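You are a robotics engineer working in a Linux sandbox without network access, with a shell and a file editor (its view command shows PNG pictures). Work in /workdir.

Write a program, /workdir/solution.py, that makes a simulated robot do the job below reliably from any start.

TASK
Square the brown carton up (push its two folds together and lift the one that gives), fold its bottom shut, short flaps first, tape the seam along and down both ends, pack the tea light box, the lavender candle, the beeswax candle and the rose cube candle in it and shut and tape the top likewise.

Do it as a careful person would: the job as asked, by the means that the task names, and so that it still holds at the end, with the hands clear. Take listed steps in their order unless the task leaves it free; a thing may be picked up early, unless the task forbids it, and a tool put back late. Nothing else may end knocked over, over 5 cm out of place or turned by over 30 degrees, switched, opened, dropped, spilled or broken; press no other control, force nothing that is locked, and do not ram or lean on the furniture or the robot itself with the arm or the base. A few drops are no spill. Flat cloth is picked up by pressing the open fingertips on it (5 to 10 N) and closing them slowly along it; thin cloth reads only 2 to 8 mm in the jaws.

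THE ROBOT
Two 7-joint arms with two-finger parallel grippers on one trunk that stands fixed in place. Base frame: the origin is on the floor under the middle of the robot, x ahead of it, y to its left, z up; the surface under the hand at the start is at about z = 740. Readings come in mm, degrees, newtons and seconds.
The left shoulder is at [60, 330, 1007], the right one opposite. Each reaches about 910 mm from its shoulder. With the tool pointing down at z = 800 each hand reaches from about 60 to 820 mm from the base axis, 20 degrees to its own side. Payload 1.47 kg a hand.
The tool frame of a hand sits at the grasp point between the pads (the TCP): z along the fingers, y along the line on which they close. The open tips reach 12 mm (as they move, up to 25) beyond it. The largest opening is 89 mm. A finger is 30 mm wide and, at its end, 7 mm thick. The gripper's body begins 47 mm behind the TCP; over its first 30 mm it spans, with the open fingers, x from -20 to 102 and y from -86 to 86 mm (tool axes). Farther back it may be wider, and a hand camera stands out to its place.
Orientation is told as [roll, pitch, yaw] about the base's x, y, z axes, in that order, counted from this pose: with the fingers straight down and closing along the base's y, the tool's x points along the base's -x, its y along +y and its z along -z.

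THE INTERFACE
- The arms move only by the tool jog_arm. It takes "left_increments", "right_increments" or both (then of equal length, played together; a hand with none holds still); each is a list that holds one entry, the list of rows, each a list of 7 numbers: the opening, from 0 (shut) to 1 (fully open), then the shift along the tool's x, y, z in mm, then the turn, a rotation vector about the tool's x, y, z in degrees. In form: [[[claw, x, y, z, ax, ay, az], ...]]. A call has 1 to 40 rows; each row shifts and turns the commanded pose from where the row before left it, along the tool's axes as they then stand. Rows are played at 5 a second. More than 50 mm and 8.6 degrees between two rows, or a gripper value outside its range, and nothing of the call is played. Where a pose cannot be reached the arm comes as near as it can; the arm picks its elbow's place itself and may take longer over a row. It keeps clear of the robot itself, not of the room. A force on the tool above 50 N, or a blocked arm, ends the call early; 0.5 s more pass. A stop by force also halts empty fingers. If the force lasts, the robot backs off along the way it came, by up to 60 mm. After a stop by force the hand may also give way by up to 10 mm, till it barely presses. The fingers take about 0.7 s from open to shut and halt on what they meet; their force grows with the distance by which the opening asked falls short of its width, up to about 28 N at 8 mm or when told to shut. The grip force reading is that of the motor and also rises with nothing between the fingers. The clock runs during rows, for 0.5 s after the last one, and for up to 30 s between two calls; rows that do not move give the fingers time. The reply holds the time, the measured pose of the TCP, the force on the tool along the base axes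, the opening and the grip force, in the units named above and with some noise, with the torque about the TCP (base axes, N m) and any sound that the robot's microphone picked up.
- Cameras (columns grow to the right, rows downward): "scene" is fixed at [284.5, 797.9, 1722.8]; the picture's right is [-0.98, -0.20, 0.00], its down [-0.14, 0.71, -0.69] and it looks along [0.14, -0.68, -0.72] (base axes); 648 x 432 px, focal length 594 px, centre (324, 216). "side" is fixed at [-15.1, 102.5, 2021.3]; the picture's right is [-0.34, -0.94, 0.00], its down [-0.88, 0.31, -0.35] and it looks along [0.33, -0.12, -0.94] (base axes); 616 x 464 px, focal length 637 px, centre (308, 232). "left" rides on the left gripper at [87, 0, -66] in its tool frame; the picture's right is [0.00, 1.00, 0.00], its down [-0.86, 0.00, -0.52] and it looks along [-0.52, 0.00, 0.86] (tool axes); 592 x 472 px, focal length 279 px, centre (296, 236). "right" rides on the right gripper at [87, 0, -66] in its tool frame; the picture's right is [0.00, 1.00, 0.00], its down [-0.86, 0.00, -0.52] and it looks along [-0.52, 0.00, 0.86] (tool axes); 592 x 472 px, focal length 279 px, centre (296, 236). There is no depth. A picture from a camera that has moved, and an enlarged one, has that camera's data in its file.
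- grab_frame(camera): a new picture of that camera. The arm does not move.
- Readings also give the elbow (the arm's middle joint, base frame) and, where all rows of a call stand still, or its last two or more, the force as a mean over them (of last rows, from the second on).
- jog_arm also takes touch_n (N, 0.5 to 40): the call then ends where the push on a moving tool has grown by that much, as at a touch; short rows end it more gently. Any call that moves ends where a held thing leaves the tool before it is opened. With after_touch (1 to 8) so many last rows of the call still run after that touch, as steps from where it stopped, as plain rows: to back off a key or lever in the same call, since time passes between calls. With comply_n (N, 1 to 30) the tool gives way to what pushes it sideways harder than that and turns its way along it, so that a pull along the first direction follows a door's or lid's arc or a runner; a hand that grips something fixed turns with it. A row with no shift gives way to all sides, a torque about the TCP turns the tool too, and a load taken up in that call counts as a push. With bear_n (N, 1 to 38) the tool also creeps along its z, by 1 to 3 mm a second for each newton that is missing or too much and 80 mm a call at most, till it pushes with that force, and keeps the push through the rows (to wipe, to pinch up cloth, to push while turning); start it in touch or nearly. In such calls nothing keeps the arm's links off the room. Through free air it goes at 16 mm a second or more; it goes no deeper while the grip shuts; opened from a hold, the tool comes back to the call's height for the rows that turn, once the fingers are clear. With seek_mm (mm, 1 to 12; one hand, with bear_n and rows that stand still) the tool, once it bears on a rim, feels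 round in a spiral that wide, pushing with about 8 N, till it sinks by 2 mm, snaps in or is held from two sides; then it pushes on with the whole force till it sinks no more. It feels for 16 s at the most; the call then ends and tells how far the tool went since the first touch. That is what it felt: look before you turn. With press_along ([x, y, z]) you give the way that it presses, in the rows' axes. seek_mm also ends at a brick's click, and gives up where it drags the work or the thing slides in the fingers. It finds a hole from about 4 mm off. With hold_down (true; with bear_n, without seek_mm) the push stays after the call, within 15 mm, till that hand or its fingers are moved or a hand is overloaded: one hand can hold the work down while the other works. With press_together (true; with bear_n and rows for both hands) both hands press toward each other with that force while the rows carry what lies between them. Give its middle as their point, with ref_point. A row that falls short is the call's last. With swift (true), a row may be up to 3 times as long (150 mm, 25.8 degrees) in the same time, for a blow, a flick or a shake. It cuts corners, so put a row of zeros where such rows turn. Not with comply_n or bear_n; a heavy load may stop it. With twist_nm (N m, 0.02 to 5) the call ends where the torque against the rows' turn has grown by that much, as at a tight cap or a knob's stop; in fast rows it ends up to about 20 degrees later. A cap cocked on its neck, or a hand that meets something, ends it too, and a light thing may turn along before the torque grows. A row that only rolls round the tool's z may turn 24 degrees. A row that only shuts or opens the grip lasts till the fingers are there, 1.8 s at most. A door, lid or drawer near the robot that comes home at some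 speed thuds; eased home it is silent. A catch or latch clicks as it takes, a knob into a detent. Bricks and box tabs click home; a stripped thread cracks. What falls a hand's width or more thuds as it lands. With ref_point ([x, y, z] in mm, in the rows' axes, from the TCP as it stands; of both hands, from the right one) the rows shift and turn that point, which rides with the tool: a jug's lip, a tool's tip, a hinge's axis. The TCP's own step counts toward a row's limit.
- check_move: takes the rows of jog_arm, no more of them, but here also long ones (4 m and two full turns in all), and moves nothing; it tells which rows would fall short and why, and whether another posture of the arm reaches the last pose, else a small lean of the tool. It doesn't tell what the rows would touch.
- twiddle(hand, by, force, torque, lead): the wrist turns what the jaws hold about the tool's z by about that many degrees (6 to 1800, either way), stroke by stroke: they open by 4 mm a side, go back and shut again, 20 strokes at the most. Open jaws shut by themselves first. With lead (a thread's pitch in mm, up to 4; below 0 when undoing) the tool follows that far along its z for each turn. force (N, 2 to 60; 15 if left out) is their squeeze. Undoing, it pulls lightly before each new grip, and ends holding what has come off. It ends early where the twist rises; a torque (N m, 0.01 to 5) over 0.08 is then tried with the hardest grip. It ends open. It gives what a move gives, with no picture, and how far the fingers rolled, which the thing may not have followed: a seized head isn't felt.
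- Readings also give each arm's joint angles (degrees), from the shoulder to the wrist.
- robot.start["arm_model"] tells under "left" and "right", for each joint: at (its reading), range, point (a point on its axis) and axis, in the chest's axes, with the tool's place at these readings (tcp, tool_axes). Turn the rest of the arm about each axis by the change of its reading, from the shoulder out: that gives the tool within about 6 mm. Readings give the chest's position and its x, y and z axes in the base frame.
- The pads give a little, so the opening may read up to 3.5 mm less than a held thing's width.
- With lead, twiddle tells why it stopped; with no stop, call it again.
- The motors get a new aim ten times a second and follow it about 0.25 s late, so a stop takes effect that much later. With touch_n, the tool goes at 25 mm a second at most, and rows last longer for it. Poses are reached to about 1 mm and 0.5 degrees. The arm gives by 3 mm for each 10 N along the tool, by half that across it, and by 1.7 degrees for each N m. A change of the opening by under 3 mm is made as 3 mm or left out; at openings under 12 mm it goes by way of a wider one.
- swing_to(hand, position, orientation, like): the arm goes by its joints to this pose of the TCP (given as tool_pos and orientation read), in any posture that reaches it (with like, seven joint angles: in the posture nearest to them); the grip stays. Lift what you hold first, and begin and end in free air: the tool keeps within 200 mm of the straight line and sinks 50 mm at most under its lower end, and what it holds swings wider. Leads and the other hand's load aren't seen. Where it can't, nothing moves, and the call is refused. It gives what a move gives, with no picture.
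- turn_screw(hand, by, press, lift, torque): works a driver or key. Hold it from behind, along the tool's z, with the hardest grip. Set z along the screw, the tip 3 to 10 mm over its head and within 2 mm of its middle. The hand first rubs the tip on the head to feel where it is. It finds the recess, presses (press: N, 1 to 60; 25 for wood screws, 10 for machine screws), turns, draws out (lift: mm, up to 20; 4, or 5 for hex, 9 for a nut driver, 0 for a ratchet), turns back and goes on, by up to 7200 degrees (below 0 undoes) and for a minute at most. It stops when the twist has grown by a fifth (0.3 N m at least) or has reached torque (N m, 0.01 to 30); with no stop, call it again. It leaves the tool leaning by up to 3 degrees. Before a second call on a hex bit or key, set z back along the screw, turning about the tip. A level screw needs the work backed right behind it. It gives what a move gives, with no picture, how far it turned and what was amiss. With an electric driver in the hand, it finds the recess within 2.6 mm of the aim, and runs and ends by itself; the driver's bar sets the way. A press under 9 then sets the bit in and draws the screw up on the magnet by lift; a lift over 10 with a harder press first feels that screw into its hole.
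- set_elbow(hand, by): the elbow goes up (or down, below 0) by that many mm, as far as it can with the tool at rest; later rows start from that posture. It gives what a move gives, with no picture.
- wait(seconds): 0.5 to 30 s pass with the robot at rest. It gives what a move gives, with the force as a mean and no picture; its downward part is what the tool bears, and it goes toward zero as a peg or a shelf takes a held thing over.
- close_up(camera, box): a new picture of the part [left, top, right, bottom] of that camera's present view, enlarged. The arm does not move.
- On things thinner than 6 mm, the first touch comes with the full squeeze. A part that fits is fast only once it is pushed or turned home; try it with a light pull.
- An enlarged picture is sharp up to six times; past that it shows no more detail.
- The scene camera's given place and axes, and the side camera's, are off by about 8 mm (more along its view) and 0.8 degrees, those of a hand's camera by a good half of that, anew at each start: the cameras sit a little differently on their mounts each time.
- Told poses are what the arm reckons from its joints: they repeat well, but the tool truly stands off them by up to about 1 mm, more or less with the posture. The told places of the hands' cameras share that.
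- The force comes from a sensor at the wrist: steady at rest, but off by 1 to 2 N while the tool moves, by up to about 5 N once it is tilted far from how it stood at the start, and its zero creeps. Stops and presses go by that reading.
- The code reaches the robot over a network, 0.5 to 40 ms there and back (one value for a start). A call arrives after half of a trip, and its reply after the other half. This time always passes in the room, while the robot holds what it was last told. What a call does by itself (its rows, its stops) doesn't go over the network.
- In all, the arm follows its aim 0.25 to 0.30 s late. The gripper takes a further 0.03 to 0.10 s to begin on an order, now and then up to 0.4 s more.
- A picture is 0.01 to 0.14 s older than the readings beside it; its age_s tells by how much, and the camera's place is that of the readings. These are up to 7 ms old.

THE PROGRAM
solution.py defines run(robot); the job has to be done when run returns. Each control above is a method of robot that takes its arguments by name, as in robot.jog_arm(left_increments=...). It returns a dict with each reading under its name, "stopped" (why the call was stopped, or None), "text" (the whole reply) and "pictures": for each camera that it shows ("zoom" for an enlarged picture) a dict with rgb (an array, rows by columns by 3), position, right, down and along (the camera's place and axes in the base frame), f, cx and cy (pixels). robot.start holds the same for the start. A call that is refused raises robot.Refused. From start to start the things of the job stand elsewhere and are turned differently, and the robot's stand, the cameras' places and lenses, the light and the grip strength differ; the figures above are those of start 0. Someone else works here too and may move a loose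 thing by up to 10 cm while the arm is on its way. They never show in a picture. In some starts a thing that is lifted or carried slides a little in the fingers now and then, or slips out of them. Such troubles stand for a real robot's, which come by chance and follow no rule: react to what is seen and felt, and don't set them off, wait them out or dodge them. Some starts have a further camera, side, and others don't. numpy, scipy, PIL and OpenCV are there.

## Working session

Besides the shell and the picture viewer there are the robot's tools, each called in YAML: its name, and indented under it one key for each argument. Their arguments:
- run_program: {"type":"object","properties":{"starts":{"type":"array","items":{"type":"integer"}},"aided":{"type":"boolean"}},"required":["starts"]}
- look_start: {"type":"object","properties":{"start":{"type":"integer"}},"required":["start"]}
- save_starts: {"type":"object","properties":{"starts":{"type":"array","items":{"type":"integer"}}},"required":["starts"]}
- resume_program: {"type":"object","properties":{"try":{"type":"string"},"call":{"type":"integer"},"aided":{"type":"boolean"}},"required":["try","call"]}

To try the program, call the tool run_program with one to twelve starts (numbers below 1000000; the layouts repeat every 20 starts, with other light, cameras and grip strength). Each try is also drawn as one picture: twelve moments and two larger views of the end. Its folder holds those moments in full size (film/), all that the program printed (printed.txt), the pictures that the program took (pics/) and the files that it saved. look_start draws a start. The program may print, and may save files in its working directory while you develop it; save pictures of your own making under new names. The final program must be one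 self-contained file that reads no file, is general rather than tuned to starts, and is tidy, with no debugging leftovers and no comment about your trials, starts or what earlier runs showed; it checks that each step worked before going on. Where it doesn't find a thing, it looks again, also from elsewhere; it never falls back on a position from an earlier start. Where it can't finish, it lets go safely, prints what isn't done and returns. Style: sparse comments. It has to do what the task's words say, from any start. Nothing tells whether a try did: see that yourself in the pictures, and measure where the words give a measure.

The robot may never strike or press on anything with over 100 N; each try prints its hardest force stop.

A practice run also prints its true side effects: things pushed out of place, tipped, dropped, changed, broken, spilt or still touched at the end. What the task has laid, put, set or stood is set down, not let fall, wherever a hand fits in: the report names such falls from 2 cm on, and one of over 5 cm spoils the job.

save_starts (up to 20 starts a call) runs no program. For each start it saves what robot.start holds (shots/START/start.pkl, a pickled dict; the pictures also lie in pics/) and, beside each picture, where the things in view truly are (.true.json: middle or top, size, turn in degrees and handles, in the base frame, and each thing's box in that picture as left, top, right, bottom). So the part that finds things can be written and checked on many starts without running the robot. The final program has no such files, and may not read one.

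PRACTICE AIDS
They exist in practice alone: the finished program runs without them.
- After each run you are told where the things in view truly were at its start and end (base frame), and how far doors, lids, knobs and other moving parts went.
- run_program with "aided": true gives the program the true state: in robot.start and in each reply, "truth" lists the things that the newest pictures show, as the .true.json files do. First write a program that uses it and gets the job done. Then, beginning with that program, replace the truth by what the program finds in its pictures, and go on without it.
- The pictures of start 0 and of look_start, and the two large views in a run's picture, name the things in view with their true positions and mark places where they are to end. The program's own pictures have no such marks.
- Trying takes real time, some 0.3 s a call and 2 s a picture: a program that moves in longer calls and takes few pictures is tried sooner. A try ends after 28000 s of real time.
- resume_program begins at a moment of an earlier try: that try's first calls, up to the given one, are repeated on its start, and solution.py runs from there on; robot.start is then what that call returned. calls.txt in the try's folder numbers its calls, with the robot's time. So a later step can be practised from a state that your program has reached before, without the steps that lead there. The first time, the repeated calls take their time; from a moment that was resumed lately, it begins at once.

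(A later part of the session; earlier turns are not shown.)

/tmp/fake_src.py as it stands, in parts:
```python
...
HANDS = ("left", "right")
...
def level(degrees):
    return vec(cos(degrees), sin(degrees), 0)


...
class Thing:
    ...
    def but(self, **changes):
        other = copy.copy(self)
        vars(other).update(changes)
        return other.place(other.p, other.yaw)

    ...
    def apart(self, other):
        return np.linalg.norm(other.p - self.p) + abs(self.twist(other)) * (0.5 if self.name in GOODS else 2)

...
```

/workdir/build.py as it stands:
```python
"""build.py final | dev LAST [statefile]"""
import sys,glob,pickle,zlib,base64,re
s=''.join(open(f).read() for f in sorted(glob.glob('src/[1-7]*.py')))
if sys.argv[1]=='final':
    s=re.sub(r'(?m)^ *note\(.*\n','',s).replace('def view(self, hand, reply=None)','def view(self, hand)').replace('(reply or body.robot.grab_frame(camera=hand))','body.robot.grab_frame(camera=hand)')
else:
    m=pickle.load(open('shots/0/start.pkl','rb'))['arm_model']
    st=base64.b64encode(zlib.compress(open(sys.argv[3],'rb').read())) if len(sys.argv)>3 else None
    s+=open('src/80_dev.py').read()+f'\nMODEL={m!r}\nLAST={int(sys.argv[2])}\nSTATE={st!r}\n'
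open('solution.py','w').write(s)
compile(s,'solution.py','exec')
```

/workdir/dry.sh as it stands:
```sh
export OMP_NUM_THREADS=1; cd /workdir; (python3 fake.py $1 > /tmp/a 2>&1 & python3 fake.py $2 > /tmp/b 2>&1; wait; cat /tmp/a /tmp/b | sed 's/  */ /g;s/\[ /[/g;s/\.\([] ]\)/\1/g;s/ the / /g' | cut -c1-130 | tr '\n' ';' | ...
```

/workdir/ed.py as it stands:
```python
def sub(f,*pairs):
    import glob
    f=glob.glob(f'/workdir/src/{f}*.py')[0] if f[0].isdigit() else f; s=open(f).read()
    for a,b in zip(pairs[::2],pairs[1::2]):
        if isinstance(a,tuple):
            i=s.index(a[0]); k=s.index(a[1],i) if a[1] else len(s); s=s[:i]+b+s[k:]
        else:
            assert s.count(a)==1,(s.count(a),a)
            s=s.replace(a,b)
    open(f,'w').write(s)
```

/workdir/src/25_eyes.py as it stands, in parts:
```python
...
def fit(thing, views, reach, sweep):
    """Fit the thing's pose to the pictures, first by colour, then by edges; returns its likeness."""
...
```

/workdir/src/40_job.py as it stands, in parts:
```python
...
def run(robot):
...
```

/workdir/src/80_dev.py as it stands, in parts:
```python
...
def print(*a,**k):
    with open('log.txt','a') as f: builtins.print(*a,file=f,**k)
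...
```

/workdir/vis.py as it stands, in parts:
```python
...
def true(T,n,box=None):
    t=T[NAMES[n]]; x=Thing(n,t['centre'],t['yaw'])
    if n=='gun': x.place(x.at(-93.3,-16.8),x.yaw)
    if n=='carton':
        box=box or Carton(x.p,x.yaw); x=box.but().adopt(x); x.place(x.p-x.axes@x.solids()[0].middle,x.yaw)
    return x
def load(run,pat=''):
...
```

```bash
cd /workdir && sed -n 341,660p src/40_job.py; cat t.py | head -60; cat vis.py
```

```text
        start = -90 if min(self.box.upper_flaps()) < -15 else 0
        self.gather(press(start, 25 + start / 7), press(0), press(90))
        self.both(*[press(a) for a in range(start, 16, 5)], speed=25)
        self.both(*[press(a) for a in range(20, 91, 5)])
        note(f"long {state(True)}")
        self.body.wait(8)
        self.both(*[press(a) for a in range(80, 10, -10)], press(20, 30))
        if min(self.check_flaps((0, 2), 42, -30, 80)) < 23:
            raise Trouble("a long flap does not stay bent")

    def beside_seam(self, height):
        box = self.box
        R = tool_axes(box.u * 0.58 - box.v * 0.5 - Z * 0.64, box.u)
        corner = vec(*(np.sign(-R[2, :2]) * (15, 7)), tip(0))
        return box.at(-70, 58, box.rim() + height) - R @ corner, R, 0.0

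    def hold_shut(self):
        """With a finger of the left hand on each long flap, shut them and hold the box down."""
        body, box = self.body, self.box
        R = leaning(box.u, -box.u, 30)

        def press(angle, gap=0.0):
            opening = min(SPAN, 2 * (SHORT - 48 * sin(angle) + CARD * cos(angle)))
            return against(box.at(-50, 0, box.rim() + 48 * cos(angle) + CARD * sin(angle) + gap), Z, R, opening)

        self.push(self.travel("left", *press(30, 70)).rest(2))
        self.follow(box, [self.eyes.view("left")], 12)
        self.push(body.path("left").to(*press(30, 30)).rest(1))
        body.tare("left")
        path = body.path("left")
        for angle in range(30, 91, 4):
            path.to(*press(angle), speed=50)
        self.push(path.by(-Z * 3).rest(2))
        self.bear("left", -Z, 22, 0.35)
        note(f"held {body.pose('left')[0] - press(90)[0]} {state(True)}")
        if abs(body.pose("left")[0][2] - press(90)[0][2]) > 9:
            raise Trouble("the long flaps do not lie flat")

    def hold_aside(self):
        """Make way for the roller and hold the box down beside the seam."""
        body = self.body
        self.push(body.path("left").by(Z * 15, speed=20).by(Z * 15).to(*self.beside_seam(27)).by(-Z * 15).rest(2))
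        body.tare("left")
        self.push(body.path("left").by(-Z * 13, speed=20).rest(2))
        self.bear("left", -Z, 22, 0.45)

    # ------------------------------------------------------------ the tape gun

    def gun_hold(self, place):
        at, R = self.gun_grip
        return place.p + place.axes @ at, place.axes @ R

    def check_gun(self):
        self.gun_grip = gun_grip(self.eyes.view("right"), *self.body.pose("right"), self.gun_grip)
        note(f"   true grip {gun_true(self)}")

    def take_gun(self, onward, *tilts):
        gun = self.loose["gun"]
        p, leans = gun.at(*GUN_GRIP[0]), [leaning(X, -X, tilt) for tilt in tilts]
        self.park(*HANDS)
        self.body.unwind("left")
        errands = (self.tour("right", *[(q, gun.axes @ R) for q in (p + Z * 100, p, p + Z * 70, onward)]) for R in leans)
        self.gun_grip = GUN_GRIP[0], leans[self.body.limber(errands, tilts)]
        self.grasp("right", gun, self.gun_hold, 21, 21)

    def put_gun(self, place):
        body = self.body
        p, R = self.gun_hold(place)
        self.push(body.path("right").to(p + Z * 70, R, speed=120).rest(2))
        self.check_gun()
        p, R = self.gun_hold(place)
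        self.push(body.path("right").to(p + Z * 22, R, speed=60).rest(1))
        self.touch_down("right", 3, p, beyond=7)
        self.release("right", 50)
        self.loose["gun"].adopt(place)
        self.taken = None
        note(f"gun down {error(place)}")

    def shift_gun(self, place):
        self.take_gun(place.at(*GUN_GRIP[0]), 12, 6, 0)
        self.put_gun(place)

    def gun_pose(self, along, rise, lean):
        """Pose of the right hand that puts the roller at a mark."""
        box = self.box
        nose = box.u * sin(lean) - Z * cos(lean)
        axes = np.column_stack([nose, np.cross(-box.v, nose), -box.v])
        at, R = self.gun_grip
        return box.at(-along, 0, box.rim() + CARD / 2 + rise) + axes @ (at - ROLLER), axes @ R, 0.0

    def roller_mark(self):
        box, (p, R), (at, held) = self.box, self.body.pose("right"), self.gun_grip
        axes = R @ held.T
        u, _, z = box.local(p + axes @ (ROLLER - at))
        return vec(-u, z - box.rim() - CARD / 2, heading((-axes[2, 0], axes[:, 0] @ box.u)))

    def gun_room(self, postures):
        """How near the carried gun comes to the carton, the table and the robot in these postures."""
        p, R, joints, _ = self.body.chain["right"].forward(postures)
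        balls = p[:, None] + (GUN_BALLS[:, :3] - GUN_GRIP[0]) @ GUN_GRIP[1] @ R.transpose(0, 2, 1)
        arm = np.concatenate([np.linspace(joints[:, i], joints[:, k], 6, axis=1) for i, k in ((1, 3), (3, 5))], 1)
        gaps = [np.linalg.norm(balls[:, :, None] - arm[:, None], axis=3).min(2) - 65,
                np.maximum(balls[..., 0] - 170, balls[..., 2] - 1100),
                np.maximum(self.box.gap(balls), balls[..., 2] - TABLE - self.box.height()),
                balls[..., 2] - TABLE - self.table.height(balls, GUN_BALLS[:, 3])]
        return np.min(gaps - GUN_BALLS[:, 3])

    def taping_posture(self):
        """The posture to tape from that has the most play and is safe to get to."""
        chain, now = self.body.chain["right"], self.body.joints("right")
        path = Path("right", *self.gun_pose(*TAPING[0]))
        starts = chain.postures(path.p, path.R)
        for mark in TAPING:
            path.to(*self.gun_pose(*mark))
        margins = np.minimum(chain.rehearse(starts.copy(), path.rows), [self.gun_room(np.linspace(now, q, 20)) for q in starts])
        if not len(starts) or margins.max() < 0:
            raise Trouble("the tape gun cannot be brought to the carton")
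        best = np.argmax(np.where(margins < 0, -np.inf, margins - np.abs(starts - now).max(1) / 20))
        note(f"glide {now} {starts[best]} {margins[best]:.0f}")
        return starts[best]

    def roll(self, *marks, speed=35.0):
        path = self.body.path("right")
        for mark in marks:
            path.to(*self.gun_pose(*mark), speed=speed)
        self.push(path.rest(2))

    def lay(self, toward, force, *marks):
        """Roll through marks on one face of the box, pressing with that force; returns the last one as commanded."""
        direction, force = -self.box.u * toward[0] + Z * toward[1], force * self.pressure
        offset = np.zeros(3)
        for mark in marks:
            give = 1.25 if toward[0] else np.interp(mark[2], [0, 52], [0.38, 0.6])
            for _ in range(8):
                self.roll(mark + offset, speed=30)
                missing = force + self.body.force("right") @ direction
                if toward[0]:
                    offset[1] = np.clip(offset[1] + mark[1] - self.roller_mark()[1], -6, 6)
                if abs(missing) < 0.15 * force:
                    break
                offset[:2] += vec(*toward) * np.clip(missing * give, -5, 5)
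            else:
                raise Trouble("the roller does not meet the carton")
        note(f"  lay {marks[-1] + offset} {self.roller_mark()} F {self.body.force('right') @ direction:.1f}")
        return marks[-1] + offset

    def run_seam(self):
        """Roll the tape up one end, along the top and down the other end, and cut it there."""
        body = self.body
        self.roll((-132, -TAIL, -10), speed=90)
        self.check_gun()
        body.tare("right")
        wall = self.lay((1, 0), 5.5, (-108, -TAIL, -10), (-108, -28, -10), (-108, -10, -10))[0]
        self.roll((wall - 2, 0, -10), (wall - 2, 12, -10), (wall, 17, -10), (wall + 10, 17, -10), speed=20)
        rise = self.lay((0, -1), 8, (wall + 14, 10, -10), (-35, 10, 0))[1]
        self.hold_aside()
        rise = self.lay((0, -1), 8, (-35, rise, 0), (0, rise, 10), (40, rise, 20))[1]
        self.roll(*[(40, rise + 8, lean) for lean in range(20, 53, 4)], speed=70)
        self.check_gun()
        body.tare("right")
        rise = self.lay((0, -1), 7, (40, 9, 52), (65, 9, 52), (90, 9, 52))[1]
        sag = self.roller_mark()[1] - 12
        self.roll((103, rise, 52), (107, rise - 4, 52), (107, sag - 12, 52), speed=20)
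        wall, depth, _ = self.lay((-1, 0), 5.5, *[(103, sag - depth, 52) for depth in (16, 30, TAIL)])
        body.heard.clear()
        for lean in range(43, 33, -3):
            if "snap" not in body.heard:
                self.roll((wall, depth, lean))
        note(f"  cut {self.roller_mark()} {body.heard}")

    def lift_off(self):
        """Take the gun and the left hand off the box, from wherever they are."""
        along, rise, lean = self.roller_mark()
        if abs(along) > LONG and rise < 15:
            along, lean = np.sign(along) * max(abs(along), 122), 45 if along > 0 else lean
            self.roll((along, rise, lean))
        way = [(along, max(rise, 15 if along > LONG else 28), lean)] + [mark for mark in WAY_BACK[:-1] if mark[0] < along]
        self.roll(*way[:2], speed=70)
        self.body.push(self.body.path("left").by(Z * 12, speed=15).by(Z * 15 + self.box.v * 10))
        self.roll(*way[2:], TAPING[0], speed=140)
        self.park("left")

    def tape(self):
        body, box, gun = self.body, self.box, self.loose["gun"]
        aloft = vec(np.clip(gun.at(48, 0)[0], 540, 620), min(gun.at(48, 0)[1], -420), TABLE + 370)
        self.take_gun(aloft, GUN_TILT)
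        self.push(body.path("right").to(aloft, speed=120).rest(2))
        posture = body.joints("right")
        try:
            body.glide("right", self.taping_posture())
            try:
                self.check_gun()
                self.hold_shut()
                self.run_seam()
                setattr(box, box.upper_end(), (90, 90, 90, 90))
            finally:
                self.lift_off()
        finally:
            body.glide("right", posture)
            if self.held:
                self.put_gun(gun.but())
        if bare_seam(box, self.inspect()) > 18:
            self.pressure += 0.25
            raise Trouble("the tape does not cover the seam and its ends")
        note(f"taped {state(True)}")

    # ------------------------------------------------------------ the goods

    def convey(self, good, tilts, way_down, nudge, play):
        """Take a good and set it down along way_down(grip), where grip gives the hand's pose on a good; returns the hand."""
        body, width = self.body, GOODS[good.name][1]

        def holding(place, spin, tilt):
            R = leaning(level(place.yaw + spin), -level(place.yaw + spin), tilt)
            return place.at(0, 0, 25) - R[:, 2] * (tip(width) - 8), R

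        def errand(hand, grip):
            (p, R), (points, turned) = grip(good), way_down(grip)
            path = self.travel(hand, p + Z * 90, R).to(p).over(points[0], turned, floor=self.laden)
            return path.to(points[-1]).over(*HOME[hand], floor=self.floor)

        def room(grip):
            points, R = way_down(grip)
            poses = [grip(good)] + [(points[-1], R)] * bool(self.box.gap(points[-1]))
            return min(6, *[self.room(*pose, width + 18, good) for pose in poses])

        def deliver(points, R, leeway):
            self.push(body.path(hand).over(points[0], R, floor=self.laden, speed=160).rest(2))
            if not self.box.gap(points[-1]) and displaced(self.box, self.eyes.view(hand)):
                raise Trouble("the carton is not where it was")
            self.push(body.path(hand).to(points[1], speed=120).rest(1))
            height = self.touch_down(hand, 2.5, *points[2:], beyond=6)
            if height > 8:
                self.push(body.path(hand).by(Z * 2 + nudge, speed=15))
                height = self.touch_down(hand, 6, *[point + nudge for point in points[2:]], beyond=6)
            note(f"down {good.name} {height:.1f} {body.opening(hand)}")
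            if height > leeway:
                raise Trouble(f"the {good.name} does not go down into its place")
            self.release(hand, width + 9)
            self.push(body.path(hand).by(Z * (points[0] - body.aim[hand][0]), speed=120).rest(2))

        grips = [functools.partial(holding, spin=spin, tilt=tilt) for spin in range(0, 360, good.period or 30) for tilt in tilts]
        grips.sort(key=lambda grip: -grip(good)[1][0, 0])
        merits = {grip: 3 * room(grip) for grip in grips}
        options = sorted(itertools.product(HANDS, grips), key=lambda option: -merits[option[1]])
        self.park(*HANDS)
        hand, grip = options[body.limber(itertools.starmap(errand, options), [merits[grip] for _, grip in options], play)]
        across = -min(p[1] * SIDE[hand] for p in (good.p, way_down(grip)[0][-1]))
        if across > 30:
            self.push(body.path("left" if hand == "right" else "right").by(-Y * SIDE[hand] * (across - 20)))
        self.grasp(hand, good, grip, width, 4)
        p, R = grip(good)
        try:
            deliver(*way_down(grip), 18 if self.mishaps < 3 else 38)
        except Trouble:
            if self.held:
                deliver([p + Z * 90, p + Z * 35, p], R, np.inf)
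            raise
        return hand

    def shift_good(self, place):
        def way_down(grip):
            p, R = grip(place)
            return [p + Z * 90, p + Z * 35, p], R

        good = self.loose[place.name]
        hand = self.convey(good, (0, 30), way_down, 0, 0)
        good.adopt(self.follow(place, [self.eyes.view(hand)], 25))

    def pack(self, name):
        box, good = self.box, self.loose[name]
        along, across, roll, tilt = SLOTS[name]
        if not self.packed:
            self.ends = 1 if reach("right", self.loose["tea"].p) < reach("right", self.loose["rose"].p) else -1
        if not roll:
            along += np.clip(self.packed[0] * self.ends - SLOTS["tea"][0], -2, 4)
        along, roll = along * self.ends, roll * self.ends
        slot = good.but(p=box.at(along, across), yaw=box.yaw + 90)
        inward, rolled = box.u * np.sign(roll), turn(box.v, roll)
        edge = slot.p + inward * GOODS[name][1] / 2

        def way_down(grip):
            p, R = grip(slot, spin=0)
            put = edge + rolled @ (p - edge) + Z * CARD * (2 if roll else 1)
            return [put + inward * 5 + Z * rise for rise in (190, 120, 12)] + [put], rolled @ R

        if not box.contains(good):
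            try:
                hand = self.convey(good, [tilt], way_down, 4 * self.ends * box.u, 5 + self.mishaps)
            except OutOfReach:
                self.shift_good(self.free_spot(good, HANDS))
                raise
            found, score = sighting(slot, [self.eyes.view(hand)])
            slot = found if score > LIKE else self.follow(slot, self.inspect(), 60)
            note(f"packed {name} {box.local(slot.p)} {error(slot)}")
        self.packed.append(box.local(slot.p)[0])
        del self.loose[name]

    def finish(self):
        gun, home = self.loose["gun"], self.gun_place
        places = [home.but(p=home.p + f * (gun.p - home.p)) for f in np.linspace(0, 1, 21)]
        place = next((place for place in places if self.box.gap(place.outline()).min() > 6
                      and self.room(*self.gun_hold(place), 50, gun) > 4), gun)
        if place.apart(gun) > 15:
            self.shift_gun(place)
        self.park(*HANDS)


def run(robot):
    job = Job(robot)
    steps = job.steps()
    for k, (_, step) in enumerate(steps):
        if not job.attempt(step):
            job.give_up()
            print("Not done:", "; ".join(name for name, _ in steps[k:]))
            return
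    print("The carton is packed and taped.")
from ed import sub
sub('25',('''    found = thing.but()
    search(found, edge_clues(thing, [view], 2.5)''','def fit('),'''    clues = edge_clues(thing, [view], 2.5)
    near, far = (search(thing.but(), clues, reach, 4, 3, 3) for reach in (8, 100))
    return far > 1.2 * near


''','"packed beeswax"','"pale beeswax"',
'''def plan_view(''','''def sighting(thing, views):
    """The thing as these pictures show it near where it was, and its likeness. Wax looks pale against the light."""
    tries = [thing.but(colour=colour) for colour in COLOURS if colour.endswith(thing.name)]
    return max(((found, fit(found, views, 24, 12)) for found in tries), key=lambda pair: pair[1])


def plan_view(''')
sub('30','''        """The thing as these pictures show it, near where it was."""
        found = thing.but()
        score = fit(found, views, 24, 12)
''','''        found, score = sighting(thing, views)
''')
sub('40','"lavender": (0, 30, 0, 20), "beeswax": (-3, -31, 0, 4), "rose": (70, -4, -26, 10)','"lavender": (5, 31, 0, 20), "beeswax": (1, -32, 0, 4), "rose": (70, -5, -26, 10)',
'-3, 8)','-2, 4)',
'def convey(self, good, tilts, way_down, leeway, play):','def convey(self, good, tilts, way_down, nudge, play):',
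'''                height = self.touch_down(hand, 6, *points[2:], beyond=6)
''','''                self.push(body.path(hand).by(Z * 2 + nudge, speed=15))
                height = self.touch_down(hand, 6, *[point + nudge for point in points[2:]], beyond=6)
''','deliver(*way_down(grip), leeway)','deliver(*way_down(grip), 18 if self.mishaps < 3 else 38)',
'self.convey(good, (0, 30), way_down, 25, 0)','self.convey(good, (0, 30), way_down, 0, 0)',
'self.convey(good, [tilt], way_down, 19 if self.mishaps < 2 else 40, 5 + self.mishaps)','self.convey(good, [tilt], way_down, 4 * self.ends * box.u, 5 + self.mishaps)',
', colour="packed " * (name == "beeswax") + name)',')','inward * 10','inward * 5',
'''            if fit(slot, [self.eyes.view(hand)], 24, 12) < LIKE:
                self.follow(slot, self.inspect(), 60)
''','''            found, score = sighting(slot, [self.eyes.view(hand)])
            slot = found if score > LIKE else self.follow(slot, self.inspect(), 60)
''')
import glob,pickle,sys,time,os
os.environ.setdefault('OMP_NUM_THREADS','1')
from PIL import Image
_s=''.join(open(f).read() for f in sorted(glob.glob('/workdir/src/[1-4]*.py'))); open('/tmp/vis_src.py','w').write(_s); exec(compile(_s,'/tmp/vis_src.py','exec'))
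np.set_printoptions(precision=1,suppress=True,linewidth=200)
def note(t,f=1): pass
NAMES={'tea':'tea light box','lavender':'lavender candle','beeswax':'beeswax candle','rose':'rose cube candle','gun':'red tape gun','carton':'brown carton'}
def true(T,n,box=None):
    t=T[NAMES[n]]; x=Thing(n,t['centre'],t['yaw'])
    if n=='gun': x.place(x.at(-93.3,-16.8),x.yaw)
    if n=='carton':
        box=box or Carton(x.p,x.yaw); x=box.but().adopt(x); x.place(x.p-x.axes@x.solids()[0].middle,x.yaw)
    return x
def load(run,pat=''):
    V=[]
    with open(glob.glob(f'/workdir/runs/{run}/views.pkl')[0],'rb') as f:
        while True:
            try: d=pickle.load(f)
            except EOFError: break
            if not re.search(pat,d['name']): continue
            rgb=np.array(Image.open(f"/workdir/runs/{run}/{d['name']}.png"))
            v=View(d['hand'],dict(d['pic'],rgb=rgb),[np.concatenate(p) for p in zip(*[hand_balls(*q) for q in d['poses']])]); v.correct(d['mount'],d['wood'])
            v.rgb,v.d,v.T,v.name=rgb,d,d['T'],d['name']; v.box=Carton((0,0),0).but(**d['box']); V.append(v)
    return V
def draw(view,things,size=None,scale=3):
    im=cv2.resize(view.rgb,None,fx=scale,fy=scale,interpolation=cv2.INTER_CUBIC); A=[]
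    for t in things:
        for _,P,_,_ in edge_clues(t,[view],1):
            uv=(view.project(t.p+P@t.axes.T)+.5)*scale; A.append(uv)
            for q in uv: cv2.circle(im,(int(q[0]),int(q[1])),max(1,scale//3),(0,255,255),-1)
    if size:
        A=np.vstack(A); c=(A.max(0)+A.min(0))/2; r=int(np.ptp(A,axis=0).max()*1.25)
        im=cv2.resize(cv2.getRectSubPix(im,(r,r),(float(c[0]),float(c[1]))),(size,size),interpolation=cv2.INTER_AREA)
    return im
def sheet(ims,cols,scale=1):
    ims=[cv2.resize(i,ims[0].shape[1::-1]) for i in ims]; ims=ims+[ims[0]*0]*(-len(ims)%cols)
    im=np.vstack([np.hstack(ims[i:i+cols]) for i in range(0,len(ims),cols)])
    Image.fromarray(cv2.resize(im,None,fx=scale,fy=scale,interpolation=cv2.INTER_AREA)).save('/workdir/v/m.png')
```

```bash
cd /workdir && ls runs | tail -30 && cat t2.py && ls runs/057* -d | head -3 && ls $(ls -d runs/057* | head -1) | head -120 | tr '\n' ' '
```

```text
055_start50
055_start51
055_start53
055_start55
055_start56
055_start58
056_start40
056_start41
056_start43
056_start45
056_start46
056_start47
056_start49
056_start52
056_start54
056_start57
056_start59
056_start71
057_start57
057_start62
057_start63
057_start67
057_start68
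057_start70
057_start71
057_start73
057_start74
057_start75
057_start76
057_start78
from vis import *
for run in sorted(os.listdir('runs')):
    if not run.startswith(('056','057')): continue
    out=[]
    for v in load(run,'_grasp'):
        if 'beeswax candle' not in v.T: continue
        t=true(v.T,'beeswax'); p=v.d['poses'][HANDS.index(v.hand)][0]
        if np.linalg.norm((p-t.p)[:2])>20: continue
        f,s=sighting(t.but(p=t.p+(3,-3,0)),[v]); e=[sighting(t.but(p=t.p+level(a)*80),[v]) for a in range(0,360,60)]
        out.append(f'{s:.2f}/{f.apart(t):.0f}/{max(x[1] for x in e):.2f}')
    print(run[-2:],*out,end='; ')
runs/057_start57
runs/057_start62
runs/057_start63
calls.txt film film.png jogs.pkl log.txt pics printed.txt solution.py state0.pkl state1.pkl state10.pkl state11.pkl state12.pkl state13.pkl state14.pkl state2.pkl state3.pkl state4.pkl state5.pkl state6.pkl state7.pkl state8.pkl state9.pkl v001_take_stock_scan_left.png v002_take_stock_scan_right.png v003_take_stock_scan_left.png v004_take_stock_scan_right.png v005_take_stock_scan_left.png v006_take_stock_scan_right.png v007_take_stock_scan_left.png v008_take_stock_scan_right.png v009_make_room_grasp_right.png v010_make_room_check_gun_right.png v011_make_room_grasp_left.png v012_make_room_shift_good_left.png v013_square_inspect_left.png v014_square_inspect_right.png v015_square_inspect_left.png v016_square_inspect_right.png v017_make_room_grasp_left.png v018_make_room_shift_good_left.png v019_make_room_inspect_left.png v020_make_room_inspect_right.png v021_make_room_inspect_left.png v022_make_room_inspect_right.png v023_turn_over_inspect_left.png v024_turn_over_inspect_right.png v025_turn_over_inspect_left.png v026_turn_over_inspect_right.png v027_fold_short_inspect_left.png v028_fold_short_inspect_right.png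 v029_fold_short_inspect_left.png v030_fold_short_inspect_right.png v031_fold_long_inspect_left.png v032_fold_long_inspect_right.png v033_fold_long_inspect_left.png v034_fold_long_inspect_right.png v035_tape_grasp_right.png v036_tape_check_gun_right.png v037_tape_hold_shut_left.png v038_tape_check_gun_right.png v039_tape_check_gun_right.png v040_tape_check_gun_right.png v041_tape_inspect_left.png v042_tape_inspect_right.png v043_turn_over_inspect_left.png v044_turn_over_inspect_right.png v045_turn_over_inspect_left.png v046_turn_over_inspect_right.png v047_turn_over_inspect_left.png v048_turn_over_inspect_right.png v049_turn_over_inspect_left.png v050_turn_over_inspect_right.png v051_spread_long_inspect_left.png v052_spread_long_inspect_right.png v053_spread_long_inspect_left.png v054_spread_long_inspect_right.png v055_pack_grasp_left.png v056_pack_convey_left.png v057_pack_pack_left.png v058_pack_grasp_left.png v059_pack_convey_left.png v060_pack_pack_left.png v061_pack_grasp_right.png v062_pack_convey_right.png v063_pack_pack_right.png v064_pack_grasp_left.png v065_pack_convey_left.png v066_pack_pack_left.png v067_fold_short_inspect_left.png v068_fold_short_inspect_right.png v069_fold_short_inspect_left.png v070_fold_short_inspect_right.png v071_fold_long_inspect_left.png v072_fold_long_inspect_right.png v073_fold_long_inspect_left.png v074_fold_long_inspect_right.png v075_tape_grasp_right.png v076_tape_check_gun_right.png v077_tape_hold_shut_left.png v078_tape_check_gun_right.png v079_tape_check_gun_right.png v080_tape_check_gun_right.png v081_tape_inspect_left.png v082_tape_inspect_right.png v083_finish_grasp_right.png v084_finish_check_gun_right.png views.pkl 
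```

```bash
cd /workdir && cat > t2.py <<'EOF'
from vis import *
from multiprocessing import Pool
def sc(t,v,c):
    f=t.but(colour=c); return fit(f,[v],24,12),f
def work(run):
    A=[];B=[]
    for v in load(run,'_grasp|shift_good|pack_pack'):
        if 'beeswax candle' not in v.T: continue
        t=true(v.T,'beeswax'); p=v.d['poses'][HANDS.index(v.hand)][0]
        if np.linalg.norm((p-t.p)[:2])>25: continue
        r=[]
        for c in ('beeswax','pale beeswax'):
            s,f=sc(t.but(p=t.p+(3,-3,0)),v,c)
            e=[]
            for a in range(0,360,45):
                q=t.but(p=t.p+level(a)*80); s2,f2=sc(q,v,c)
                e.append(s2 if f2.apart(q)<15 else 0)
            r+=[s,f.apart(t),max(e)]
        (B if 'pack_pack' in v.name else A).append((run[-2:],r))
    return A,B
runs=[r for r in sorted(os.listdir('runs')) if r.startswith(('056','057'))]
with Pool(6) as P: R=P.map(work,runs)
for k in (0,1):
    print(['table','packed'][k])
    print('; '.join(f'{n} {r[0]:.2f}/{r[1]:.0f}/{r[2]:.2f} {r[3]:.2f}/{r[4]:.0f}/{r[5]:.2f}' for x in R for n,r in x[k]))
EOF
python3 t2.py; nproc
```

```text
table
40 0.68/2/0.00 0.77/1/0.00; 41 0.72/1/0.00 0.78/1/0.00; 41 0.80/2/0.00 0.76/2/0.00; 41 0.68/1/0.00 0.79/1/0.00; 43 0.70/2/0.00 0.81/2/0.00; 45 0.76/1/0.00 0.79/1/0.02; 45 0.56/1/0.00 0.75/1/0.00; 45 0.90/3/0.00 0.83/3/0.07; 46 0.72/2/0.00 0.79/2/0.00; 47 0.78/1/0.34 0.84/1/0.33; 47 0.90/1/0.36 0.87/1/0.27; 47 0.71/2/0.00 0.81/2/0.00; 49 0.69/1/0.00 0.83/1/0.00; 52 0.67/1/0.00 0.84/1/0.00; 54 0.68/2/0.00 0.77/2/0.00; 59 0.63/2/0.00 0.82/2/0.05; 59 0.63/2/0.00 0.85/2/0.00; 59 0.74/2/0.00 0.81/2/0.00; 71 0.74/1/0.00 0.79/1/0.09; 71 0.74/2/0.00 0.79/2/0.11; 57 0.50/0/0.00 0.84/0/0.00; 62 0.88/2/0.00 0.65/2/0.00; 63 0.75/2/0.00 0.76/2/0.00; 67 0.79/1/0.42 0.81/1/0.40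; 67 0.88/2/0.34 0.84/2/0.21; 67 0.71/2/0.00 0.78/2/0.10; 68 0.69/1/0.00 0.78/1/0.00; 70 0.71/0/0.00 0.74/0/0.00; 70 0.75/1/0.00 0.74/0/0.00; 70 0.74/1/0.00 0.77/0/0.00; 71 0.78/1/0.00 0.80/1/0.00; 73 0.66/1/0.00 0.77/1/0.00; 73 0.35/1/0.00 0.84/1/0.00; 73 0.36/1/0.00 0.84/1/0.00; 73 0.36/1/0.00 0.85/1/0.00; 73 0.37/4/0.00 0.83/1/0.00; 74 0.72/2/0.00 0.76/2/0.00; 75 0.73/2/0.00 0.74/2/0.15; 75 0.69/1/0.00 0.79/1/0.00; 75 0.71/1/0.00 0.78/1/0.00; 76 0.80/0/0.41 0.85/0/0.00; 76 0.79/1/0.00 0.81/1/0.00; 76 0.87/2/0.00 0.64/2/0.00; 78 0.81/1/0.00 0.74/1/0.00; 78 0.86/2/0.00 0.82/2/0.00; 78 0.83/2/0.00 0.86/2/0.00
packed
40 0.15/5/0.00 0.81/4/0.00; 41 0.24/3/0.00 0.81/3/0.00; 43 0.26/2/0.00 0.80/2/0.00; 45 0.35/2/0.00 0.84/2/0.00; 46 0.24/2/0.00 0.83/2/0.00; 47 0.28/12/0.00 0.84/4/0.00; 49 0.13/3/0.00 0.80/3/0.02; 52 0.28/9/0.00 0.82/4/0.00; 54 0.30/2/0.00 0.86/2/0.00; 59 0.22/16/0.00 0.80/3/0.02; 71 0.20/3/0.00 0.80/3/0.00; 57 0.36/3/0.00 0.81/3/0.01; 62 0.36/3/0.00 0.85/3/0.00; 63 0.33/3/0.00 0.79/3/0.00; 67 0.26/8/0.00 0.84/3/0.00; 68 0.41/17/0.00 0.80/4/0.05; 70 0.27/6/0.00 0.78/2/0.00; 71 0.21/4/0.00 0.81/4/0.00; 74 0.27/10/0.00 0.82/4/0.00; 75 0.20/5/0.00 0.79/5/0.01; 76 0.66/3/0.00 0.80/3/0.00; 78 0.32/3/0.00 0.80/3/0.00
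2
```

```bash
cd /workdir && cat > t.py <<'EOF'
from ed import sub
sub('25','''    return max(((found, fit(found, views, 24, 12)) for found in tries), key=lambda pair: pair[1])
''','''    scores = [fit(found, views, 24, 12) - 0.2 * (found.colour != thing.name) for found in tries]
    return tries[np.argmax(scores)], max(scores)
''')
EOF
python3 t.py && python3 build.py dev 99 && sh dry.sh "13 16" "3 7" 2>&1 | tail -12
```

```text
== 13; gun [355 -303] -> [420 -340] 0 37; station [465 -95] box [401 -52] -74.0; done 1006s cpu 14;
== 16; station [505 -95] box [632 -191] -52.0 [-40 0 0] -68.0; tea [499 59] -> [510 140] 0 41; beeswax [715 -6] -> [490 120] 0 150; done 1005s cpu 16;
== 3; gun [353 -408] -> [400 -430] 0 26; tea [454 71] -> [450 130] 0 45; rose [561 22] -> [360 70] 0 103; station [465 -125] box [407 -184] -125.0 [40 60 0] -117.0; square carton up limber right [6] 0 0 ; done 1093s cpu 16;
== 7; station [485 -125] box [514 -183] -94.0; pack tea limber left [6] 0 18 ; beeswax [763 72] -> [510 110] 0 128; done 946s cpu 15;
```

run_program:
  starts: [73,76,63,60,61,64,65,66,69,72]
  aided: true

```text
start 73: the program ran to its end; ended at 1111 s after 562 calls; force stops 0; side effects: none; picture: runs/058_start73/film.png
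truly, at the start (base frame, mm): brown carton middle [383.0, 10.0, 742.0], turned -74.0 degrees; tea light box middle [468.0, 184.0, 758.0], turned -130.0 degrees; brown carton inside top [340.0, -2.0, 808.0], turned -74.0 degrees; lavender candle middle [334.0, 212.0, 760.0], turned 129.0 degrees; beeswax candle middle [642.0, 255.0, 757.0], turned -75.0 degrees; rose cube candle middle [586.0, 145.0, 758.0], turned 69.0 degrees; brown carton back top flap middle [499.0, -93.0, 750.0], turned to 0.0 degrees (shut 90.0, open 0.0); brown carton back wall middle [418.0, -115.0, 750.0], turned to 178.0 degrees (shut 90.0, open 0.0); brown carton right top flap middle [503.0, -123.0, 744.0], turned to -0.0 degrees (shut 90.0, open 0.0); brown carton right wall middle [426.0, -145.0, 744.0], turned to 2.0 degrees (shut 90.0, open 0.0); brown carton front top flap middle [463.0, 32.0, 742.0], turned to 0.0 degrees (shut 90.0, open 0.0); brown carton left top flap middle [451.0, 60.0, 748.0], turned to 0.0 degrees (shut 90.0, open 0.0); brown carton left wall middle [375.0, 39.0, 748.0], turned to 2.0 degrees (shut 90.0, open 0.0); brown carton back bottom flap middle [337.0, -138.0, 750.0], turned to 0.0 degrees (shut 90.0, open 0.0); brown carton right bottom flap middle [349.0, -166.0, 744.0], turned to -0.0 degrees (shut 90.0, open 0.0); brown carton front bottom flap middle [302.0, -13.0, 742.0], turned to 0.0 degrees (shut 90.0, open 0.0)
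truly, at the end (base frame, mm): brown carton middle [529.0, -73.0, 792.0], turned -70.0 degrees; tea light box middle [450.0, -32.0, 765.0], turned -161.0 degrees; brown carton inside top [466.0, -95.0, 748.0], turned -70.0 degrees; lavender candle middle [497.0, -90.0, 765.0], turned 84.0 degrees; beeswax candle middle [433.0, -104.0, 761.0], turned -54.0 degrees; rose cube candle middle [481.0, -157.0, 765.0], turned 110.0 degrees; brown carton right top flap middle [487.0, -156.0, 839.0], turned to 90.2 degrees (shut 90.0, open 0.0); red tape gun middle [450.0, -303.0, 769.0], turned -10.0 degrees; brown carton right wall middle [499.0, -187.0, 792.0], turned to 89.1 degrees (shut 90.0, open 0.0); brown carton back top flap middle [435.0, -108.0, 843.0], turned to 90.3 degrees (shut 90.0, open 0.0); brown carton front top flap middle [498.0, -84.0, 843.0], turned to 90.4 degrees (shut 90.0, open 0.0); brown wax sponge middle [518.0, -461.0, 747.0], turned 0.0 degrees; brown carton back wall middle [404.0, -119.0, 792.0], turned to 90.9 degrees (shut 90.0, open 0.0); yellow wax sponge middle [360.0, -461.0, 747.0], turned 0.0 degrees; brown carton left top flap middle [445.0, -36.0, 839.0], turned to 90.2 degrees (shut 90.0, open 0.0); brown carton back bottom flap middle [435.0, -108.0, 742.0], turned to 90.0 degrees (shut 90.0, open 0.0)
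truly, parts that move: brown carton back top flap turns from 90 (shut) to 0 (open) degrees: 0 at the start, -131.9 to 90.4 on the way, 90.3 at the end; brown carton back wall turns from 90 (shut) to 0 (open) degrees: 178 at the start, 47.4 to 178 on the way, 90.9 at the end; brown carton right top flap turns from 90 (shut) to 0 (open) degrees: -0 at the start, -0.7 to 146.5 on the way, 90.2 at the end; brown carton right wall turns from 90 (shut) to 0 (open) degrees: 2 at the start, 2 to 132.6 on the way, 89.1 at the end; brown carton front top flap turns from 90 (shut) to 0 (open) degrees: 0 at the start, -122.9 to 90.4 on the way, 90.4 at the end; brown carton left top flap turns from 90 (shut) to 0 (open) degrees: 0 at the start, 0 to 146.6 on the way, 90.2 at the end; brown carton left wall turns from 90 (shut) to 0 (open) degrees: 2 at the start, 2 to 132.6 on the way, 89.1 at the end; brown carton back bottom flap turns from 90 (shut) to 0 (open) degrees: 0 at the start, 0 to 90.4 on the way, 90 at the end

start 76: the program ran to its end; ended at 1278 s after 670 calls; force stops 1, the hardest at 50 N; side effects: none; picture: runs/058_start76/film.png
truly, at the start (base frame, mm): brown carton middle [592.0, -140.0, 742.0], turned -52.0 degrees; tea light box middle [499.0, 59.0, 758.0], turned 40.0 degrees; brown carton inside top [556.0, -167.0, 808.0], turned -52.0 degrees; lavender candle middle [340.0, 12.0, 760.0], turned 0.0 degrees; beeswax candle middle [715.0, -6.0, 757.0], turned -37.0 degrees; rose cube candle middle [669.0, 80.0, 758.0], turned 126.0 degrees; brown carton left bottom flap middle [510.0, -165.0, 748.0], turned to 0.0 degrees (shut 90.0, open 0.0); brown carton front bottom flap middle [525.0, -191.0, 742.0], turned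 to 0.0 degrees (shut 90.0, open 0.0); brown carton back bottom flap middle [605.0, -294.0, 750.0], turned to 0.0 degrees (shut 90.0, open 0.0); brown carton left wall middle [573.0, -116.0, 748.0], turned to 2.0 degrees (shut 90.0, open 0.0); brown carton right bottom flap middle [626.0, -316.0, 744.0], turned to -0.0 degrees (shut 90.0, open 0.0); brown carton back wall middle [671.0, -243.0, 750.0], turned to 178.0 degrees (shut 90.0, open 0.0); brown carton right wall middle [689.0, -267.0, 744.0], turned to 2.0 degrees (shut 90.0, open 0.0); brown carton left top flap middle [636.0, -67.0, 748.0], turned to 0.0 degrees (shut 90.0, open 0.0); brown carton front top flap middle [658.0, -89.0, 742.0], turned to 0.0 degrees (shut 90.0, open 0.0); brown carton back top flap middle [737.0, -192.0, 750.0], turned to 0.0 degrees (shut 90.0, open 0.0)
truly, at the end (base frame, mm): brown carton middle [570.0, -74.0, 792.0], turned -70.0 degrees; tea light box middle [490.0, -31.0, 765.0], turned 20.0 degrees; brown carton inside top [507.0, -97.0, 748.0], turned -70.0 degrees; lavender candle middle [537.0, -89.0, 763.0], turned 20.0 degrees; beeswax candle middle [473.0, -108.0, 761.0], turned -47.0 degrees; rose cube candle middle [524.0, -158.0, 765.0], turned 111.0 degrees; red tape gun middle [826.0, -343.0, 769.0], turned 65.0 degrees; yellow wax sponge middle [863.0, -496.0, 747.0], turned 45.0 degrees; brown wax sponge middle [975.0, -384.0, 747.0], turned 45.0 degrees; wax cream layer middle [920.0, -552.0, 745.0], turned 45.0 degrees; brown carton right wall middle [541.0, -189.0, 792.0], turned to 88.5 degrees (shut 90.0, open 0.0); brown carton right top flap middle [529.0, -158.0, 839.0], turned to 90.0 degrees (shut 90.0, open 0.0); wax strawberry middle [1124.0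, -431.0, 763.0], turned -45.0 degrees; brown carton left wall middle [474.0, -8.0, 792.0], turned to 88.4 degrees (shut 90.0, open 0.0); light switch rocker middle [852.0, 329.0, 1193.0], turned to 7.0 degrees (shut -7.0, open 7.0); brown carton left top flap middle [486.0, -38.0, 839.0], turned to 90.0 degrees (shut 90.0, open 0.0)
truly, parts that move: brown carton left bottom flap turns from 90 (shut) to 0 (open) degrees: 0 at the start, 0 to 149.5 on the way, 89.6 at the end; brown carton front bottom flap turns from 90 (shut) to 0 (open) degrees: 0 at the start, 0 to 90.4 on the way, 90 at the end; brown carton back bottom flap turns from 90 (shut) to 0 (open) degrees: 0 at the start, 0 to 90.4 on the way, 90 at the end; brown carton left wall turns from 90 (shut) to 0 (open) degrees: 2 at the start, 2 to 132.3 on the way, 88.4 at the end; brown carton right bottom flap turns from 90 (shut) to 0 (open) degrees: -0 at the start, -0 to 149.1 on the way, 89.6 at the end; brown carton back wall turns from 90 (shut) to 0 (open) degrees: 178 at the start, 47.7 to 178 on the way, 91.6 at the end; brown carton right wall turns from 90 (shut) to 0 (open) degrees: 2 at the start, 2 to 132.3 on the way, 88.5 at the end; brown carton left top flap turns from 90 (shut) to 0 (open) degrees: 0 at the start, 0 to 146.7 on the way, 90 at the end
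GAVE UP tape the top

start 63: the program ran to its end; ended at 1226 s after 640 calls; force stops 0; side effects: none; picture: runs/058_start63/film.png
truly, at the start (base frame, mm): brown carton middle [444.0, -131.0, 742.0], turned -125.0 degrees; tea light box middle [454.0, 71.0, 758.0], turned -90.0 degrees; brown carton inside top [408.0, -105.0, 808.0], turned -125.0 degrees; lavender candle middle [244.0, 84.0, 760.0], turned -95.0 degrees; beeswax candle middle [578.0, 112.0, 757.0], turned 141.0 degrees; rose cube candle middle [561.0, 22.0, 758.0], turned 129.0 degrees; brown carton back wall middle [368.0, -237.0, 750.0], turned to 178.0 degrees (shut 90.0, open 0.0); brown carton back top flap middle [437.0, -286.0, 750.0], turned to 0.0 degrees (shut 90.0, open 0.0); brown carton left bottom flap middle [396.0, -60.0, 748.0], turned to 0.0 degrees (shut 90.0, open 0.0); brown carton right wall middle [351.0, -262.0, 744.0], turned to 2.0 degrees (shut 90.0, open 0.0); brown carton back bottom flap middle [300.0, -188.0, 750.0], turned to 0.0 degrees (shut 90.0, open 0.0); brown carton right bottom flap middle [286.0, -215.0, 744.0], turned to -0.0 degrees (shut 90.0, open 0.0); red tape gun middle [447.0, -393.0, 769.0], turned -1.0 degrees; brown carton front bottom flap middle [376.0, -83.0, 742.0], turned to 0.0 degrees (shut 90.0, open 0.0); brown carton front top flap middle [512.0, -180.0, 742.0], turned to 0.0 degrees (shut 90.0, open 0.0); brown carton left wall middle [461.0, -107.0, 748.0], turned to 2.0 degrees (shut 90.0, open 0.0)
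truly, at the end (base frame, mm): brown carton middle [528.0, -102.0, 792.0], turned -70.0 degrees; tea light box middle [449.0, -61.0, 765.0], turned 20.0 degrees; brown carton inside top [465.0, -125.0, 748.0], turned -70.0 degrees; lavender candle middle [496.0, -117.0, 763.0], turned -106.0 degrees; beeswax candle middle [433.0, -132.0, 761.0], turned 157.0 degrees; rose cube candle middle [481.0, -188.0, 765.0], turned 110.0 degrees; brown carton right top flap middle [486.0, -187.0, 839.0], turned to 90.1 degrees (shut 90.0, open 0.0); brown carton right wall middle [498.0, -218.0, 792.0], turned to 88.4 degrees (shut 90.0, open 0.0); red tape gun middle [447.0, -392.0, 769.0], turned -1.0 degrees; brown carton back top flap middle [435.0, -139.0, 843.0], turned to 90.3 degrees (shut 90.0, open 0.0); brown carton front top flap middle [497.0, -113.0, 843.0], turned to 90.4 degrees (shut 90.0, open 0.0); brown carton back wall middle [403.0, -151.0, 792.0], turned to 91.6 degrees (shut 90.0, open 0.0); brown carton left top flap middle [445.0, -66.0, 839.0], turned to 90.2 degrees (shut 90.0, open 0.0); brown carton back bottom flap middle [435.0, -139.0, 742.0], turned to 90.0 degrees (shut 90.0, open 0.0); brown carton front bottom flap middle [497.0, -113.0, 742.0], turned to 90.0 degrees (shut 90.0, open 0.0); brown wax sponge middle [468.0, -561.0, 747.0], turned 0.0 degrees
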